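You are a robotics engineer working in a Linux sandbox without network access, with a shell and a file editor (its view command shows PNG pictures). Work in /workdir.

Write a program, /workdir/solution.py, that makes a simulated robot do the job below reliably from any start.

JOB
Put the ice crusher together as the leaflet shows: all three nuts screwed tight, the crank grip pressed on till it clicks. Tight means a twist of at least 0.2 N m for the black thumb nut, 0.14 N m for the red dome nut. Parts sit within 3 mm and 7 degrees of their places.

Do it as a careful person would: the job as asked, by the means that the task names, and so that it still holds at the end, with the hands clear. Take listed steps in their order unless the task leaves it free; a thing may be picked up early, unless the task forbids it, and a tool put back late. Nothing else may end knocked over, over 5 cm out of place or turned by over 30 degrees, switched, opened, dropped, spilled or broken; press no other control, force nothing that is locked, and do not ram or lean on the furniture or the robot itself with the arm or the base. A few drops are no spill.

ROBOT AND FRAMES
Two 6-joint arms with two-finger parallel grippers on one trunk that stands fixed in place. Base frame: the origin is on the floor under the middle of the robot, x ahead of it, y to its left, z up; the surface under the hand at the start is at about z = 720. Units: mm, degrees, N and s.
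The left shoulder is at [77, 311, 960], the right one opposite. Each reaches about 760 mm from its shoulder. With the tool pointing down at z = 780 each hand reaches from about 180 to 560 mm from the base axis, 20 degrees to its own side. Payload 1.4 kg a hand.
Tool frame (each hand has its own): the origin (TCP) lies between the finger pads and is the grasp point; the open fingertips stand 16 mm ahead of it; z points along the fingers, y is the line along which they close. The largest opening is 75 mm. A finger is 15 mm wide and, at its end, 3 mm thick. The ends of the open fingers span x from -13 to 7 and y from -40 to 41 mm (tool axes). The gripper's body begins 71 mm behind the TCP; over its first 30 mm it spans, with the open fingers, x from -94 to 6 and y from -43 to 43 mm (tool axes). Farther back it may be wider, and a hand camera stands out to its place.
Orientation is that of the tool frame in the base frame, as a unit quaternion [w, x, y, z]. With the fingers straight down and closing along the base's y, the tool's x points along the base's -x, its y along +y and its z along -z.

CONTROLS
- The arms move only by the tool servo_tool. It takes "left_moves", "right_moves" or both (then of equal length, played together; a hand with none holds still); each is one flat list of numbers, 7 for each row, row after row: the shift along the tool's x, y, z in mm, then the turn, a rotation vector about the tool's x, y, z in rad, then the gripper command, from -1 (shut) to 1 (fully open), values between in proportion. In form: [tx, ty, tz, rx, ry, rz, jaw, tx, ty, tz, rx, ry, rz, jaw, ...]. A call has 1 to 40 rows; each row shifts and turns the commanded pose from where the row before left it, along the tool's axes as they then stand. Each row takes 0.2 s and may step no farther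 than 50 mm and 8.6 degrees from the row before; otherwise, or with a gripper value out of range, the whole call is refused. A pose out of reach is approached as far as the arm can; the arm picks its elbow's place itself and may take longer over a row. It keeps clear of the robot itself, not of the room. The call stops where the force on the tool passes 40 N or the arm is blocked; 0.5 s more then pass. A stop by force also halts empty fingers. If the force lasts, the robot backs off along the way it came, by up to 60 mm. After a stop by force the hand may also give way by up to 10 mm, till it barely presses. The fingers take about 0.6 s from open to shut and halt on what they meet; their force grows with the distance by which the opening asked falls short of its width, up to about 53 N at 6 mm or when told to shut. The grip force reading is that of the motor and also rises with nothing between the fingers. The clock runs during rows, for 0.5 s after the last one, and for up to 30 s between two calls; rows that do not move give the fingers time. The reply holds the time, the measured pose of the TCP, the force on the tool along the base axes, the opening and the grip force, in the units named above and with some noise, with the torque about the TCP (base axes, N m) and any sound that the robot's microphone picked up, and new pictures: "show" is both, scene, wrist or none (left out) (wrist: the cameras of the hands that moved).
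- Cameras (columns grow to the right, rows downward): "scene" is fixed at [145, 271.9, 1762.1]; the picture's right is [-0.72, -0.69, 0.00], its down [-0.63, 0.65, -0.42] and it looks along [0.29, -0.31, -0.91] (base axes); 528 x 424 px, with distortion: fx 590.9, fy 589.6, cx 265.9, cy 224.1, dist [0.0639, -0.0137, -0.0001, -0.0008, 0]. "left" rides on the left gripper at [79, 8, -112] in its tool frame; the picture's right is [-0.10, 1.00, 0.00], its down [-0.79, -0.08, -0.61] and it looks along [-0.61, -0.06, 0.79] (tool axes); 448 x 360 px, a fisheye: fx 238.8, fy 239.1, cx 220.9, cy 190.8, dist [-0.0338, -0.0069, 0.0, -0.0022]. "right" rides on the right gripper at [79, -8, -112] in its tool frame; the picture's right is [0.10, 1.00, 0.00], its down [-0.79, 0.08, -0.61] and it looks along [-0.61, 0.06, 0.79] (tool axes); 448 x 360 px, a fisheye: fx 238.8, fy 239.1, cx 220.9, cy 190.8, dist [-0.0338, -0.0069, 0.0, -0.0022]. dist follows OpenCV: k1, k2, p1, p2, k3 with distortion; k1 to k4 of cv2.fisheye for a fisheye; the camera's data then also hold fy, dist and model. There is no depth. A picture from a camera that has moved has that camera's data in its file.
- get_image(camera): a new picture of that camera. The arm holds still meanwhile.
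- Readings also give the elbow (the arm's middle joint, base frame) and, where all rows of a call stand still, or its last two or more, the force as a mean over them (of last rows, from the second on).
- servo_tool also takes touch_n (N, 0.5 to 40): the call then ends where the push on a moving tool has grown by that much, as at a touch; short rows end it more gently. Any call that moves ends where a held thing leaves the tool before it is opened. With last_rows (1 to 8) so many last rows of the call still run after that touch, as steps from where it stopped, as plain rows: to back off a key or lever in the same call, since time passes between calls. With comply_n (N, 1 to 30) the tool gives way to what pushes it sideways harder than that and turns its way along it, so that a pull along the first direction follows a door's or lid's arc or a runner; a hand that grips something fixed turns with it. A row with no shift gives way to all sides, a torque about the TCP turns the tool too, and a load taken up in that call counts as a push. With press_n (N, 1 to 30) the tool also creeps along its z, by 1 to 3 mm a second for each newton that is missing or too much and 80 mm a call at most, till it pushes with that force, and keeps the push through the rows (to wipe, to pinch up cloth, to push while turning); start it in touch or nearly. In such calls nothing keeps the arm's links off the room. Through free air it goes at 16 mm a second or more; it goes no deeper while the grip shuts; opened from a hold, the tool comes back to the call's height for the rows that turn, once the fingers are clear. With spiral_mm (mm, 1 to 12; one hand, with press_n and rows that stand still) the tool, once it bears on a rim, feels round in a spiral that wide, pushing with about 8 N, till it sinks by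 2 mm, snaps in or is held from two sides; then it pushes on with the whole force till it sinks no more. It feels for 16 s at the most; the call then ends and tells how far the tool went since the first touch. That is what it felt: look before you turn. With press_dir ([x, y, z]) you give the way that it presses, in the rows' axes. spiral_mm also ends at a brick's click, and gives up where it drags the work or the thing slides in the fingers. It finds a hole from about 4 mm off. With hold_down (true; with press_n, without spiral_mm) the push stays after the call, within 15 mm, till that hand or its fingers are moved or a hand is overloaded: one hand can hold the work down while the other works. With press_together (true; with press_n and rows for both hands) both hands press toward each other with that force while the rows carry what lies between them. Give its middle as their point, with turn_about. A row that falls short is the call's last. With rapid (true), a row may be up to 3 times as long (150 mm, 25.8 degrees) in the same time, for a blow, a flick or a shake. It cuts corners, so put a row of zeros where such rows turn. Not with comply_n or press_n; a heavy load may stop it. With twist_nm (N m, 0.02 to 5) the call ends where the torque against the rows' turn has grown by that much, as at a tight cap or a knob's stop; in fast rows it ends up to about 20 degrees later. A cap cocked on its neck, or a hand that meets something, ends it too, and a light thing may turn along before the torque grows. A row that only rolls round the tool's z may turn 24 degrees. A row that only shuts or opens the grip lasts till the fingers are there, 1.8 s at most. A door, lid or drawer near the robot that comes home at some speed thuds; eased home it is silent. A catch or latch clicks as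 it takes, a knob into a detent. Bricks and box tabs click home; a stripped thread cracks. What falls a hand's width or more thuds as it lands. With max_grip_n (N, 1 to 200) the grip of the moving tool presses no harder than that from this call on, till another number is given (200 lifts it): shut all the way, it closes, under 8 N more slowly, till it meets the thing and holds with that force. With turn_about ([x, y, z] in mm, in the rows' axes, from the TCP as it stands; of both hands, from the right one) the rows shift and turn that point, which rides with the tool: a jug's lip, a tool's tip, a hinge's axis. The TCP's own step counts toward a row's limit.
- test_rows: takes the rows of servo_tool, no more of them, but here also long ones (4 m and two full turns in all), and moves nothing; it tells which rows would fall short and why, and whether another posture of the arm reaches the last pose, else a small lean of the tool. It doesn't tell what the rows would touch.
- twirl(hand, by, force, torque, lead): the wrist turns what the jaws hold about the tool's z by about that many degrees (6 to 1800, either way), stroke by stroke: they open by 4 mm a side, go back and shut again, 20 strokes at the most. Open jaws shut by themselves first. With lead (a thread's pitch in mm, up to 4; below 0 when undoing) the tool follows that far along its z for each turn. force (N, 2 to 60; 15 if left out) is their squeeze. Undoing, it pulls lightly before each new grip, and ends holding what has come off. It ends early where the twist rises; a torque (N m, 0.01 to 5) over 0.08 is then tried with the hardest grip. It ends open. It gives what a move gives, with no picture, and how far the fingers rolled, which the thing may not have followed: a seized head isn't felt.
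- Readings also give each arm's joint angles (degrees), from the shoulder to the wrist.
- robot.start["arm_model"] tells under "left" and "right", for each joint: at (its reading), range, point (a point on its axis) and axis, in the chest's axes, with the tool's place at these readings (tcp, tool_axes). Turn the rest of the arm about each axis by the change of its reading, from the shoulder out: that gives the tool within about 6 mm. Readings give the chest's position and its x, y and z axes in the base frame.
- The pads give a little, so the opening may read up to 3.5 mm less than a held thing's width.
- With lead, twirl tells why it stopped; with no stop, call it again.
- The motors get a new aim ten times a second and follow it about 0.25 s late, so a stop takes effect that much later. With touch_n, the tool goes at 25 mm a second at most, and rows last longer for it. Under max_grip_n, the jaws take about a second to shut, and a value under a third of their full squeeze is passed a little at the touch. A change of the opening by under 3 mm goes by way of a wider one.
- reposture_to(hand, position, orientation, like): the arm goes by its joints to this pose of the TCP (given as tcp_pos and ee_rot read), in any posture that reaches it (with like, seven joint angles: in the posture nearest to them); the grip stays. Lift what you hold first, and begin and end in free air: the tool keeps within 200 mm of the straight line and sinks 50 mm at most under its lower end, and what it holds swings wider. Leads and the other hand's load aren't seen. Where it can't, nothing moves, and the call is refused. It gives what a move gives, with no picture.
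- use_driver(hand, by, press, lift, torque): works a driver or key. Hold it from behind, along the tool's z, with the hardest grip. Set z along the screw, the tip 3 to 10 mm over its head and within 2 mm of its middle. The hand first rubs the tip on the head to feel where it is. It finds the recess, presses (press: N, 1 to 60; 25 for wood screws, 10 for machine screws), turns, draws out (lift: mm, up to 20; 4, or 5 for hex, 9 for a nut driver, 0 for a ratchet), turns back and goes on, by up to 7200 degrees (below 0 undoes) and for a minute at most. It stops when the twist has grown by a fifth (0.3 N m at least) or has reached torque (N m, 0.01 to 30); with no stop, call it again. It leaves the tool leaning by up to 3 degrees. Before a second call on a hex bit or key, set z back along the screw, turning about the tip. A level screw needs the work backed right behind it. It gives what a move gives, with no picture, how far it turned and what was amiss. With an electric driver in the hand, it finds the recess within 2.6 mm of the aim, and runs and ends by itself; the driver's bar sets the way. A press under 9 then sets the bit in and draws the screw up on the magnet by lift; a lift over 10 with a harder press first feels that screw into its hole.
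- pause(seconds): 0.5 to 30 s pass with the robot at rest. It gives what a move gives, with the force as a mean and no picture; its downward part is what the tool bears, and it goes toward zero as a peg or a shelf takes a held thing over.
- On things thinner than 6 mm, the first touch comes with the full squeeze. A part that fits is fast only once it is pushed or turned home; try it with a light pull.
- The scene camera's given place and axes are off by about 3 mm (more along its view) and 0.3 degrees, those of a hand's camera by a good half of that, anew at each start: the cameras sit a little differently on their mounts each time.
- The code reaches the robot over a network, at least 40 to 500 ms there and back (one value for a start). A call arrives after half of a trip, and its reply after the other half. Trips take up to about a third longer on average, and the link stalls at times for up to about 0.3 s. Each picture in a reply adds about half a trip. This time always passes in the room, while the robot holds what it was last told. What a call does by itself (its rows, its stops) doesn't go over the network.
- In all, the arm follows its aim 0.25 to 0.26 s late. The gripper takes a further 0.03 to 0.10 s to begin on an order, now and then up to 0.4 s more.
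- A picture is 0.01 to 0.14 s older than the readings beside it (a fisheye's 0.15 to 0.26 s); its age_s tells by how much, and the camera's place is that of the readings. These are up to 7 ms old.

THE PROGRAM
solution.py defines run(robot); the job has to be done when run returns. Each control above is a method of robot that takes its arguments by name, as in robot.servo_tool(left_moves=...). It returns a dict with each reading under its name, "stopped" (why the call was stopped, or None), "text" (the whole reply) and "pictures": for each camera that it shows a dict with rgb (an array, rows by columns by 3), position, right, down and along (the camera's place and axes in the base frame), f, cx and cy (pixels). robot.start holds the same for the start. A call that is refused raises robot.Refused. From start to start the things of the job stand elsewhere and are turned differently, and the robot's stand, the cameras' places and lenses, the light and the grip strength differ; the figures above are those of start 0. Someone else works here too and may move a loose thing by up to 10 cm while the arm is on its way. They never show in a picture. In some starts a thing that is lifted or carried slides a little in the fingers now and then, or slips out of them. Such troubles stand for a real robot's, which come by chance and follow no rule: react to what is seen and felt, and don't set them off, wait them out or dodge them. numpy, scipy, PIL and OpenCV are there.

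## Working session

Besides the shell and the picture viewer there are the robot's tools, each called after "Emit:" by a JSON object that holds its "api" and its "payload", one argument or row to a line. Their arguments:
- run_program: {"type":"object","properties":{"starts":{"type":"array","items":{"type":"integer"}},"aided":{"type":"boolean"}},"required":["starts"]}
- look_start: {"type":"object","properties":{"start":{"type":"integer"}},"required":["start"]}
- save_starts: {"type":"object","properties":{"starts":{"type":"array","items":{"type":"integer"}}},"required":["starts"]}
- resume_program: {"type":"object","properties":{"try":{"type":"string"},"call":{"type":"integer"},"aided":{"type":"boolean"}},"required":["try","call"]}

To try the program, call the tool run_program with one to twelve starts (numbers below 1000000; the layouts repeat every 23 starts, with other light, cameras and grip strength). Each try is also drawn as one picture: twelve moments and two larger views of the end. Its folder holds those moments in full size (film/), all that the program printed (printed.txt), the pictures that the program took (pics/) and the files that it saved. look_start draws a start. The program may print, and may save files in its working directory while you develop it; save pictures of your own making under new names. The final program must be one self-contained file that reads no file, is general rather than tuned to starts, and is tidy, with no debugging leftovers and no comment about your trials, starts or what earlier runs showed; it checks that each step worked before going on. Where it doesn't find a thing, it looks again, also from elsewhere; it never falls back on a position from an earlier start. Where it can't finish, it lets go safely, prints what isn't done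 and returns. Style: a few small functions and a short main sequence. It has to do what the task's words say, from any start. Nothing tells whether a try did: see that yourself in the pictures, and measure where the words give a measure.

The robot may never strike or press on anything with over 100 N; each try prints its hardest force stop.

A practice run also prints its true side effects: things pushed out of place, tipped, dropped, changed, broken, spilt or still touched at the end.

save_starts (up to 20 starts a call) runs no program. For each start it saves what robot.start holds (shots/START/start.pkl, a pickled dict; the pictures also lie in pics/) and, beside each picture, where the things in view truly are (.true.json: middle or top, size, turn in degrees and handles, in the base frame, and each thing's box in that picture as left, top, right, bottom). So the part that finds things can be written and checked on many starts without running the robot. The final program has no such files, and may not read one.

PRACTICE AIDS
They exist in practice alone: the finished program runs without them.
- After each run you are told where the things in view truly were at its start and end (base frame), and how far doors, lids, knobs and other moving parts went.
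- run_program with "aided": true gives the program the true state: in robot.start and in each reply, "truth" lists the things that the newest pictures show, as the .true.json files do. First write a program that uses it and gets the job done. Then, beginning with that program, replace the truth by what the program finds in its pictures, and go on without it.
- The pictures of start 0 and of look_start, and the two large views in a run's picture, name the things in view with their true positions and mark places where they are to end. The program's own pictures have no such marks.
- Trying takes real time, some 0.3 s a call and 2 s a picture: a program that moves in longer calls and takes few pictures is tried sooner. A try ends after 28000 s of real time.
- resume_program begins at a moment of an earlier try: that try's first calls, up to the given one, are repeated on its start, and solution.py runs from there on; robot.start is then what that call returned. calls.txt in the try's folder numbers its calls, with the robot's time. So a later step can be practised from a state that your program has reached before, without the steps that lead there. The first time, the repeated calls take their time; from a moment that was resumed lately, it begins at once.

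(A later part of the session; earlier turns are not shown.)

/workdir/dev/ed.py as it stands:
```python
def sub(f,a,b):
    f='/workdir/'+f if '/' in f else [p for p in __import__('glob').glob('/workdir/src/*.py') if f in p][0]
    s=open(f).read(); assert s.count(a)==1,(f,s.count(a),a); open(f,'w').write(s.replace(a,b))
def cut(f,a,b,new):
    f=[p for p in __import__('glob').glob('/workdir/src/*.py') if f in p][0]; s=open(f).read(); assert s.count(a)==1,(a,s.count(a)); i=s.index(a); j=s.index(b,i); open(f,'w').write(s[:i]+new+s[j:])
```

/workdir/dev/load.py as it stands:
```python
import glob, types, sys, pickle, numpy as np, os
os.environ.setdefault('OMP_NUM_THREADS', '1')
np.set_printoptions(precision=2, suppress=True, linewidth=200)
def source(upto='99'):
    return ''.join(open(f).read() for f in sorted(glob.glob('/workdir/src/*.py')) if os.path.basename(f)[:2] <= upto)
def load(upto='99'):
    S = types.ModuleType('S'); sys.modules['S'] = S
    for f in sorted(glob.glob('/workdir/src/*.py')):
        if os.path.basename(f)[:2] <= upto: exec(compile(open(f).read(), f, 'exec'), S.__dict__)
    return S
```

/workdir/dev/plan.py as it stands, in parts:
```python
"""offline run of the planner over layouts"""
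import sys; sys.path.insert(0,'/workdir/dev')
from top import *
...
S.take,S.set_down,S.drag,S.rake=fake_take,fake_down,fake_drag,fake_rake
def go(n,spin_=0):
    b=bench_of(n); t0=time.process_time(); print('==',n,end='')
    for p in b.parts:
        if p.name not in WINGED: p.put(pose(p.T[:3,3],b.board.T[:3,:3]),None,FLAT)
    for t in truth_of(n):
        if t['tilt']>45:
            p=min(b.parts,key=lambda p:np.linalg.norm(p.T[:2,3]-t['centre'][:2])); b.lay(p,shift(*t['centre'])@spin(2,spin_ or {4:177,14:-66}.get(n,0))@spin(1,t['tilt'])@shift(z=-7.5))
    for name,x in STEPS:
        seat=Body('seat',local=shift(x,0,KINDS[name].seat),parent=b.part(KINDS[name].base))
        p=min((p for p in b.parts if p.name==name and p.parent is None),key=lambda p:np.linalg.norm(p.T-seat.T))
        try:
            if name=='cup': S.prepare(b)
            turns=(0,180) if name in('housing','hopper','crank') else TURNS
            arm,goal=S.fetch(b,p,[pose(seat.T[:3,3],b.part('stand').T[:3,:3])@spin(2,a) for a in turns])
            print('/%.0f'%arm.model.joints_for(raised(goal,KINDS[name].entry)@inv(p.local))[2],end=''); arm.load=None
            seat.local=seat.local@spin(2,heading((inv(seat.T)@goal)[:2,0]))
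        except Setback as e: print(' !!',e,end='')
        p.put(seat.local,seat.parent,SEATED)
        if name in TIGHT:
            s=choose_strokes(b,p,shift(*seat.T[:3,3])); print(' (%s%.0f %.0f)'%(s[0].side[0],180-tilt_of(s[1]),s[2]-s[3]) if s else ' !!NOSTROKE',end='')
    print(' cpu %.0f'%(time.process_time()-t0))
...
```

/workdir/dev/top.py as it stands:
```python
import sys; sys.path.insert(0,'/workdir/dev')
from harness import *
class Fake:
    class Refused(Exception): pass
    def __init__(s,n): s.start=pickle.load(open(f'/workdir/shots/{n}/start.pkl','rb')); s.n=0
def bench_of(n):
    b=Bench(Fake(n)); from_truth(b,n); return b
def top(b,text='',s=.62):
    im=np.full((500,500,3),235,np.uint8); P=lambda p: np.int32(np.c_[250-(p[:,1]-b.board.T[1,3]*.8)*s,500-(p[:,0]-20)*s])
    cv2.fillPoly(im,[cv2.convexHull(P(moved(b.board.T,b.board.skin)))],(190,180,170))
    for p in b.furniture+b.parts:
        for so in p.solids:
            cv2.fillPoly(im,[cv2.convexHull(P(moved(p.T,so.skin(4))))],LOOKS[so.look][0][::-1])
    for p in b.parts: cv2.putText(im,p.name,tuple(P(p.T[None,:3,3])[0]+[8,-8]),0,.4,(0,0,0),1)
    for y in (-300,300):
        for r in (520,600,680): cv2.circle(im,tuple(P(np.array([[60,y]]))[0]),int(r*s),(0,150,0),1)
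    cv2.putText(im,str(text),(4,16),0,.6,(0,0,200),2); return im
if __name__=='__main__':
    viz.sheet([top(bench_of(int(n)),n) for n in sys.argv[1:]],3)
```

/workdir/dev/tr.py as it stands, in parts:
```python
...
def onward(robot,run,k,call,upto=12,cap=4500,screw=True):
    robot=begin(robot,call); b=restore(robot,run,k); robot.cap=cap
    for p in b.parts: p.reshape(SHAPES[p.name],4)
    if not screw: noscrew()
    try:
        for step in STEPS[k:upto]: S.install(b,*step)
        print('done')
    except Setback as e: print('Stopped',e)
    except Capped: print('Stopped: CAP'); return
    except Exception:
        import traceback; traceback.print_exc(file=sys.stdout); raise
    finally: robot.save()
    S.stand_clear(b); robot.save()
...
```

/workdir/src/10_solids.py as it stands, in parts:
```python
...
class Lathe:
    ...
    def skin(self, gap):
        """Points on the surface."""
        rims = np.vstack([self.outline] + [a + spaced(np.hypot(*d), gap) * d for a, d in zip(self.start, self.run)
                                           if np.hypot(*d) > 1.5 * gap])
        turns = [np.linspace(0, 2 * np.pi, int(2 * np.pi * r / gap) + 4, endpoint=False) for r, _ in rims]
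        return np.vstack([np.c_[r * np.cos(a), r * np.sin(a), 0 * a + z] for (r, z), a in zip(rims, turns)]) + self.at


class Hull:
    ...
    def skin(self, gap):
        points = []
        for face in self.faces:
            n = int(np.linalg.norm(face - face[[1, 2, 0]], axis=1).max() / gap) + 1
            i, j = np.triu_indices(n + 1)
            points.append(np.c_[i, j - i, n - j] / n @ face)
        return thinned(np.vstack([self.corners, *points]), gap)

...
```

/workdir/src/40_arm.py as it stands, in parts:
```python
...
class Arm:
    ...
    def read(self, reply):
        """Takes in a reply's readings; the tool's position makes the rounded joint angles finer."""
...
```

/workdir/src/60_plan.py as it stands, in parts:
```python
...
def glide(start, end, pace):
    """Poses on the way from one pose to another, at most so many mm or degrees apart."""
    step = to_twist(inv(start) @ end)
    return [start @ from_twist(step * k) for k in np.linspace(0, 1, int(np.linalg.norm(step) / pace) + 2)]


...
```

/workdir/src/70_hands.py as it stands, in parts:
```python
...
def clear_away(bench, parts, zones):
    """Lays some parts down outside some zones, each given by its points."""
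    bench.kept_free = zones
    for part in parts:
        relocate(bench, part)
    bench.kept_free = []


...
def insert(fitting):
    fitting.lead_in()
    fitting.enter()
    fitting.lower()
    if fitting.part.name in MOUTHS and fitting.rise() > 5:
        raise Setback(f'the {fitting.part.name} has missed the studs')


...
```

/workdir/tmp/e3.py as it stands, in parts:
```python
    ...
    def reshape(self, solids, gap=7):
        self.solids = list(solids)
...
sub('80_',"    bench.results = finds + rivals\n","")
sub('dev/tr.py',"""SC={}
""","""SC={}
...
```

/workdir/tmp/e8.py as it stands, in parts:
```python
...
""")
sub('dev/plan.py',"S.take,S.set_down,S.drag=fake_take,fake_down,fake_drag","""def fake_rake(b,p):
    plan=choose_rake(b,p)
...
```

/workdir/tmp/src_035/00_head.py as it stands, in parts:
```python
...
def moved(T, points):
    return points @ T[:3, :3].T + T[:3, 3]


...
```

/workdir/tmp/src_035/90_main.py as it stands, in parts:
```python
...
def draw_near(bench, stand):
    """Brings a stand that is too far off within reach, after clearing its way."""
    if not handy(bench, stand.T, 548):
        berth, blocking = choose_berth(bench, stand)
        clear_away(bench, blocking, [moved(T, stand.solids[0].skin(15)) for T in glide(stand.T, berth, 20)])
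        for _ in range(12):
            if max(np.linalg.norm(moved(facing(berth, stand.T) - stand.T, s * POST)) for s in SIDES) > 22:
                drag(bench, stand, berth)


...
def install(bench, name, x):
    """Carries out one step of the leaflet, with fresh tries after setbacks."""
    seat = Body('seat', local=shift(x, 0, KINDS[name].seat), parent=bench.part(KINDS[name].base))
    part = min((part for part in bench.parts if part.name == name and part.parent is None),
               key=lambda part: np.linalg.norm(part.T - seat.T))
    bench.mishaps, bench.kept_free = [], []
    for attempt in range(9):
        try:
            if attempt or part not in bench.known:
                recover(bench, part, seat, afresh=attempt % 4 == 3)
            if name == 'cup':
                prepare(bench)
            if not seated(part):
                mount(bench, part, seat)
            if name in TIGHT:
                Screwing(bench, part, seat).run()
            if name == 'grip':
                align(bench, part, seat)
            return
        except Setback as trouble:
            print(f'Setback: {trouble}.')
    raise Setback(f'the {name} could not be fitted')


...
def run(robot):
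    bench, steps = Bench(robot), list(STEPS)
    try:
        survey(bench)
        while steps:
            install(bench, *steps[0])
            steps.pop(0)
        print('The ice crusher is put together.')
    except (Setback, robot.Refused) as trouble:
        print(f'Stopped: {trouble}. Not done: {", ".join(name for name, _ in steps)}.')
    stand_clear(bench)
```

```bash
cd /workdir && cat > tmp/e4.py <<'E'
import sys; sys.path.insert(0,'/workdir/dev')
from ed import *
sub('90_',"""        clear_away(bench, blocking, [moved(T, stand.solids[0].skin(15)) for T in glide(stand.T, berth, 20)])
""","""        plate = stand.solids[0].skin(15)
        clear_away(bench, blocking, [moved(T, plate) for T in glide(stand.T, berth, 20)] + [moved(berth, 1.35 * plate)])
""")
sub('dev/plan.py',"def go(n,","S.search=lambda b,p: None\ndef go(n,")
E
python3 tmp/e4.py; (python3 dev/plan.py 4 19 22 > tmp/p1.txt 2>&1 &  python3 dev/plan.py 11 15 3 > tmp/p2.txt 2>&1; wait); cat tmp/p1.txt tmp/p2.txt | sed -E 's/DRAG [^z]*z[0-9]+ \[[^]]*\]/DRAG/g' | cut -c1-900
```

```text
== 4 rotor:l15 J3 94 DOWN [295 14 729] tilt 0 crank:l30 J3 125 DOWN [273 63 729] tilt 0 DRAG DRAG DRAG cup:l15 J3 144/88 housing:l15 J3 110/71 bush:l30 J3 84/89 ring:l28 J3 129 DOWN [295 222 729] tilt 0 ring:r42 J3 84/94 rotor:l30 J3 129/75 hopper:r30 J3 117/71 nut:l117 J3 91 DOWN [322 9 741] tilt 90 nut:l48 J3 142 DOWN [317 14 729] tilt 0 nut:l15 J3 110/91 (l15 140) nut:r28 J3 108 DOWN [317 14 729] tilt 0 nut:r30 J3 122/92 (r15 155) lid:l30 J3 99/92 crank:r42 J3 131/83 dome:r28 J3 128 DOWN [295 40 729] tilt 0 dome:l30 J3 137/89 (l30 125) grip:l28 J3 129 DOWN [295 40 729] tilt 0 grip:l15 J3 119/71 cpu 33
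== 19 rotor:r52 J3 95 DOWN [401 144 729] tilt 0 nut:r30 J3 88 DOWN [401 -90 729] tilt 0 crank:r52 J3 102 DOWN [658 -167 729] tilt 0 DRAG DRAG DRAG DRAG DRAG cup:l42 J3 64/105 housing:l30 J3 72/69 bush:l42 J3 146/90 ring:l42 J3 143/100 rotor:l42 J3 142/81 hopper:r42 J3 94/71 nut:l30 J3 87/78 (r30 135) nut:l52 J3 54/111 (l15 80) lid:l42 J3 76/92 crank:r52 J3 62/45 dome:r52 J3 129/82 (l42 115) grip:r42 J3 82/82 cpu 17
== 22 cup:r30 J3 120/79 housing:l30 J3 129/71 bush:r42 J3 124/81 ring:r42 J3 51/92 rotor:r52 J3 67/89 hopper:r42 J3 103/88 nut:l42 J3 70/109 (l15 120) nut:r42 J3 63/105 (r15 130) lid:l30 J3 97/68 crank:r30 J3 71 DOWN [337 -14 729] tilt 0 crank:r42 J3 137/79 dome:l42 J3 99/86 (l42 115) grip:l30 J3 153/73 cpu 16
== 11 rotor:l42 J3 105 DOWN [621 170 729] tilt 0 DRAG DRAG DRAG cup:l30 J3 107/83 housing:l30 J3 66/65 bush:l52 J3 35/98 ring:l42 J3 154/94 rotor:l42 J3 83/74 hopper:r42 J3 84/85 nut:r30 J3 121/90 (r15 140) RAKE nut l [-16.  93.  30.  -1.  -4. -88.] nut:l52 J3 48/111 (l15 80) lid:l42 J3 79/86 crank:r42 J3 99/79 dome:r42 J3 147/77 (l42 110) grip:l42 J3 114/84 cpu 15
== 15 crank:r52 J3 105 DOWN [393 -274 729] tilt 0 DRAG DRAG DRAG DRAG cup:l30 J3 107/80 housing:l42 J3 88/85 bush:l42 J3 161/81 ring:l42 J3 146/92 rotor:l42 J3 148/72 hopper:r42 J3 69/81 nut:l30 J3 101/85 (l15 110) nut:r52 J3 66/112 (r30 105) lid:l42 J3 76/84 crank:l52 J3 54/91 dome:r42 J3 86/73 (l42 105) grip:l30 J3 143/66 cpu 13
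== 3 dome:r28 J3 133 DOWN [274 -294 729] tilt 0 cup:r15 J3 83/101 housing:r42 J3 64/105 bush:r30 J3 140/100 ring:r42 J3 106/126 rotor:r30 J3 126/91 hopper:r30 J3 117/107 nut:r30 J3 151/93 (r15 90) nut:r30 J3 80/121 (r15 200) lid:r15 J3 153/82 crank:r15 J3 133/80 dome:r15 J3 153/78 (r15 125) grip:r15 J3 106/85 cpu 16
```

```bash
cd /workdir && cat > tmp/e5.py <<'E'
import sys; sys.path.insert(0,'/workdir/dev')
from ed import *
sub('90_',"""        plate = stand.solids[0].skin(15)
        clear_away(bench, blocking, [moved(T, plate) for T in glide(stand.T, berth, 20)] + [moved(berth, 1.35 * plate)])
""","""        clear_away(bench, blocking, [moved(T, stand.solids[0].skin(15)) for T in glide(stand.T, berth, 20)])
""")
sub('dev/tr.py',"    for p in b.parts: p.reshape(SHAPES[p.name],4)\n","")
E
python3 tmp/e5.py; cat > solution.py <<'E'
import sys; sys.path.insert(0,'/workdir/dev')
from tr import *
def run(robot): onward(robot,'035_start38',9,876,upto=10)
E
sed -n 876,879p runs/035_start38/calls.txt | cut -c1-120
```

```text
876 1730.6 s get_image
877 1733.4 s servo_tool
878 1734.2 s reposture_to
879 1734.4 s get_image
```

Emit:
{"api": "resume_program", "payload": {
  "try": "035_start38",
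  "call": 876,
  "aided": true
}}

```text
start 38: the program ran to its end; ended at 1893 s after 87 calls; force stops 0; side effects: none; picture: runs/036_start38/film.png
truly, at the start (base frame, mm): crusher stand middle [637.0, 32.0, 803.0], turned 140.0 degrees; steel catch cup middle [497.0, 174.0, 763.0], turned 180.0 degrees; red mill housing middle [567.0, 259.0, 792.0], turned 0.0 degrees; brass bush middle [347.0, 227.0, 726.0], turned -29.0 degrees; toothed ring middle [414.0, 254.0, 748.0], turned 180.0 degrees; toothed rotor middle [400.0, 386.0, 769.0], turned -74.0 degrees; white hopper middle [567.0, -231.0, 754.0], turned 0.0 degrees; blue hopper lid middle [447.0, -151.0, 741.0], turned 180.0 degrees; crank arm middle [447.0, 44.0, 740.0], turned 172.0 degrees; black thumb nut middle [705.0, -251.0, 728.0], turned 84.0 degrees; black thumb nut middle [381.0, -56.0, 736.0], turned 95.0 degrees; red dome nut middle [605.0, -141.0, 739.0], turned 134.0 degrees; black crank grip middle [330.0, 116.0, 737.0], turned -124.0 degrees; crusher parts board middle [522.0, 14.0, 724.0], turned -90.0 degrees; folded teal t-shirt middle [502.0, -485.0, 749.0], turned 1.0 degrees; folded teal t-shirt middle [497.0, -468.0, 729.0], turned -1.0 degrees
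truly, at the end (base frame, mm): crusher stand middle [488.0, 7.0, 803.0], turned 87.0 degrees; steel catch cup middle [489.0, 7.0, 779.0], turned -178.0 degrees; red mill housing middle [488.0, 7.0, 882.0], turned -93.0 degrees; toothed rotor middle [488.0, 7.0, 886.0], turned -148.0 degrees; white hopper middle [488.0, 7.0, 878.0], turned 86.0 degrees; blue hopper lid middle [487.0, 7.0, 909.0], turned -170.0 degrees; crank arm middle [487.0, 38.0, 934.0], turned 93.0 degrees; black thumb nut middle [493.0, 85.0, 872.0], turned 53.0 degrees; black thumb nut middle [484.0, -71.0, 872.0], turned 72.0 degrees; red dome nut middle [605.0, -141.0, 739.0], turned 134.0 degrees; folded teal t-shirt middle [502.0, -485.0, 749.0], turned 1.0 degrees; folded teal t-shirt middle [497.0, -468.0, 729.0], turned -1.0 degrees; teal t-shirt middle [590.0, 478.0, 734.0]
```

```bash
cd /workdir; grep -v "scan c\|sunk" runs/036_start38/dev.txt | cut -c1-140 | head -22; cat > dev/build.py <<'E'
import sys; sys.path.insert(0,'/workdir/dev')
from load import source
open('/workdir/solution.py','w').write(source().rstrip('\n')+'\n')
E
python3 dev/build.py && python3 -c "import solution" && wc solution.py && grep -n "print(\|open(" solution.py
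```

```text
== 9 crank c876 t1730 cpu 1
  look c879 t1734 read_hexagon<g l lid sup 0.55 d[-0.0 1.1 0.1 -0.1 -0.0 -0.0] err[-1.2 -2.4 0.1] tilt 0/0 st 0.59[-1.8 -1.6]
  look c884 t1746 read_hexagon<g r lid sup 0.50 d[-0.8 0.9 0.2 -0.1 0.0 -0.0] err[-1.0 0.6 0.2] tilt 0/0 st 0.54[-1.6 0.0]
  hexagon c884 t1746 err -0
 take crank c884 t1746 right pitch 52 at [408.8 -13.0 729.0] q [ 45.  42. 122. -35.   2.   2.]
  look c887 t1755 glance r crank sup 0.68 d[-2.3 0.2 0.0 -0.0 -0.0 -0.7] err[-0.7 0.2 0.0] tilt 0/0 yaw 1
  look c889 t1758 glance r crank sup 0.46 d[-0.6 0.3 -0.0 -0.0 0.0 1.4] err[-1.6 -0.7 -0.0] tilt 0/0 yaw 2
  look c896 t1767 take r crank sup 0.36 d[0.2 -0.2 0.1 -0.1 0.1 -0.2] err[-2.4 -0.6 -0.6] tilt 1/1 yaw 1
  width 4.2
 set_down crank c896 t1767 [394.1 -111.2 754.4] pitch 52
  look c899 t1771 set_down r crank sup 0.47 d[0.8 -0.3 0.3 -0.2 0.3 -0.3] err[-4.5 0.8 1.1] tilt 0/1 yaw 0
  look c904 t1778 glance r crank sup 0.74 d[1.8 -2.1 1.0 -1.4 0.1 1.0] err[-3.5 0.5 0.9] tilt 0/1 yaw 1
 take crank c904 t1778 left pitch 42 at [400.1 -168.7 729.0] q [-53.  58.  80.   1.  -5.   3.]
  look c909 t1795 glance l crank sup 0.76 d[-1.4 1.3 0.0 -0.0 0.0 -0.9] err[-3.1 -0.6 0.0] tilt 0/0 yaw -0
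  look c913 t1799 glance l crank sup 0.59 d[0.9 -0.8 0.0 -0.0 0.0 0.1] err[-2.4 0.3 0.0] tilt 0/0 yaw -0
  look c919 t1807 take l crank sup 0.22 d[-0.2 0.1 0.2 -0.1 0.3 0.2] err[-1.8 -0.3 -0.4] tilt 0/1 yaw -3
  width 21.6
  look c922 t1813 look<approach l crank sup 0.22 d[-1.2 1.1 0.4 -0.0 0.1 0.4] err[-3.7 0.5 1.5] tilt 0/1 yaw -2 st 0.52[-1.8 -0.7]
  q [-29.  32.  70.  44. -23.  27.]
   swing to 120 T z977 tilt 6 ph 3 rot -121
  look c929 t1824 look<hover l crank sup 0.35 d[-1.4 -0.2 0.4 -0.0 0.4 0.9] err[-2.8 -0.5 1.3] tilt 6/5 yaw -2 st 0.52[-2.1 -1.2]
   land c935 [0.1 -0.4] rise -8.3 h inf T z945 tilt 4 ph 2 rot -121
  2163  13775 106779 solution.py
2138:            print(f'Setback: {trouble}.')
2160:        print('The ice crusher is put together.')
2162:        print(f'Stopped: {trouble}. Not done: {", ".join(name for name, _ in steps)}.')
```

```bash
cd /workdir && cat > tmp/yaws.py <<'E'
import pickle,glob,re,numpy as np
for d in sorted(glob.glob('runs/035_*')):
    L=pickle.load(open(d+'/log.pkl','rb')); s=d[9:]
    for m in re.finditer(r'wring True c(\d+) t\d+ \[(.*)\]',open(d+'/dev.txt').read()):
        c=int(m[1]); rep=L[c-1]['rep']; side=min(('left','right'),key=lambda a:rep[a+'_tcp_pos'][2] if abs(rep[a+'_tcp_pos'][1])<400 else 9999); p=np.array(rep[side+'_tcp_pos'])
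        def near(e): return min([t for t in e['rep'].get('truth') or [] if 'nut' in t['name'] and np.linalg.norm(t['centre']-p)<45],key=lambda t:np.linalg.norm(t['centre']-p),default=None)
        ys=[near(e) for e in L[c-6:]]; ys=[int(t['yaw']) for t in ys if t]
        s+='  | %s..%s M %.2f'%(ys[:6],ys[-1:],max(map(float,m[2].split(','))))
    print(s)
E
python3 tmp/yaws.py; cat > tmp/e6.py <<'E'
import sys; sys.path.insert(0,'/workdir/dev')
from ed import *
sub('90_',"        except Setback as trouble:\n            print(f'Setback","        except (Setback, ValueError, bench.robot.Refused) as trouble:\n            print(f'Setback")
sub('90_',"    except (Setback, robot.Refused) as trouble:","    except (Setback, ValueError, robot.Refused) as trouble:")
E
python3 tmp/e6.py; python3 dev/build.py; python3 -c "import solution"; rm -rf __pycache__; cp solution.py tmp/solution_037.py
```

```text
start23  | [18, 14, 10, 7, 4, 4]..[4] M 0.46  | [121, 117, 113, 109, 106, 106]..[106] M 0.49  | [139, 139, 136, 133, 129, 129]..[129] M 0.35
start24  | [106, 103, 100, 97, 95, 94]..[95] M 0.48  | [-33, -36, -40, -44, -47, -47]..[-47] M 0.48  | [-3, -7, -10, -14, -17, -17]..[-17] M 0.53
start27  | [-70, -70, -71, -71, -73, -74]..[-73] M 0.49  | [27, 24, 21, 19, 16, 15]..[16] M 0.47  | [-107, -107, -110, -114, -117, -117]..[-117] M 0.35
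start28  | [44, 40, 37, 33, 30, 29]..[30] M 0.50  | [-9, -12, -15, -18, -20, -21]..[-20] M 0.47  | [-164, -168, -172, -175, -178, -178]..[-177] M 0.44
start31  | [-135, -138, -142, -145, -149, -149]..[-148] M 0.55  | [-131, -131, -131, -133, -136, -136]..[-135] M 0.45  | [-103, -103, -104, -106, -107, -107]..[-107] M 0.33
start32  | [59, 56, 52, 50, 47, 47]..[47] M 0.50  | [-131, -135, -138, -141, -144, -144]..[-144] M 0.49  | [9, 9, 9, 8, 5, 5]..[5] M 0.33
start34  | [-60, -63, -65, -67, -71, -71]..[-70] M 0.49  | [-158, -161, -165, -168, -171, -171]..[-171] M 0.45  | [-136, -136, -136, -139, -143, -143]..[-143] M 0.34
start35  | [-55, -57, -60, -63, -66, -66]..[-66] M 0.50  | [-160, -160, -160, -161, -163, -163]..[-163] M 0.45  | [-69, -73, -77, -81, -84, -84]..[-84] M 0.37
start37  | [43, 41, 38, 34, 31, 31]..[32] M 0.52  | [-37, -39, -40, -40, -43, -43]..[-43] M 0.44  | [-105, -109, -113, -116, -118, -118]..[-118] M 0.48
start38  | [76, 75, 75, 74, 72, 72]..[72] M 0.47  | [68, 64, 61, 57, 53, 53]..[53] M 0.45
start39  | [-31, -34, -38, -41, -45, -45]..[-45] M 0.46  | [113, 113, 113, 113, 113, 113]..[113] M 0.53  | [143, 140, 137, 133, 129, 129]..[129] M 0.36
start45  | [3, 1, -2, -5, -8, -8]..[-8] M 0.47  | [-109, -110, -112, -115, -119, -119]..[-119] M 0.49  | [140, 137, 134, 130, 126, 126]..[126] M 0.38
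```

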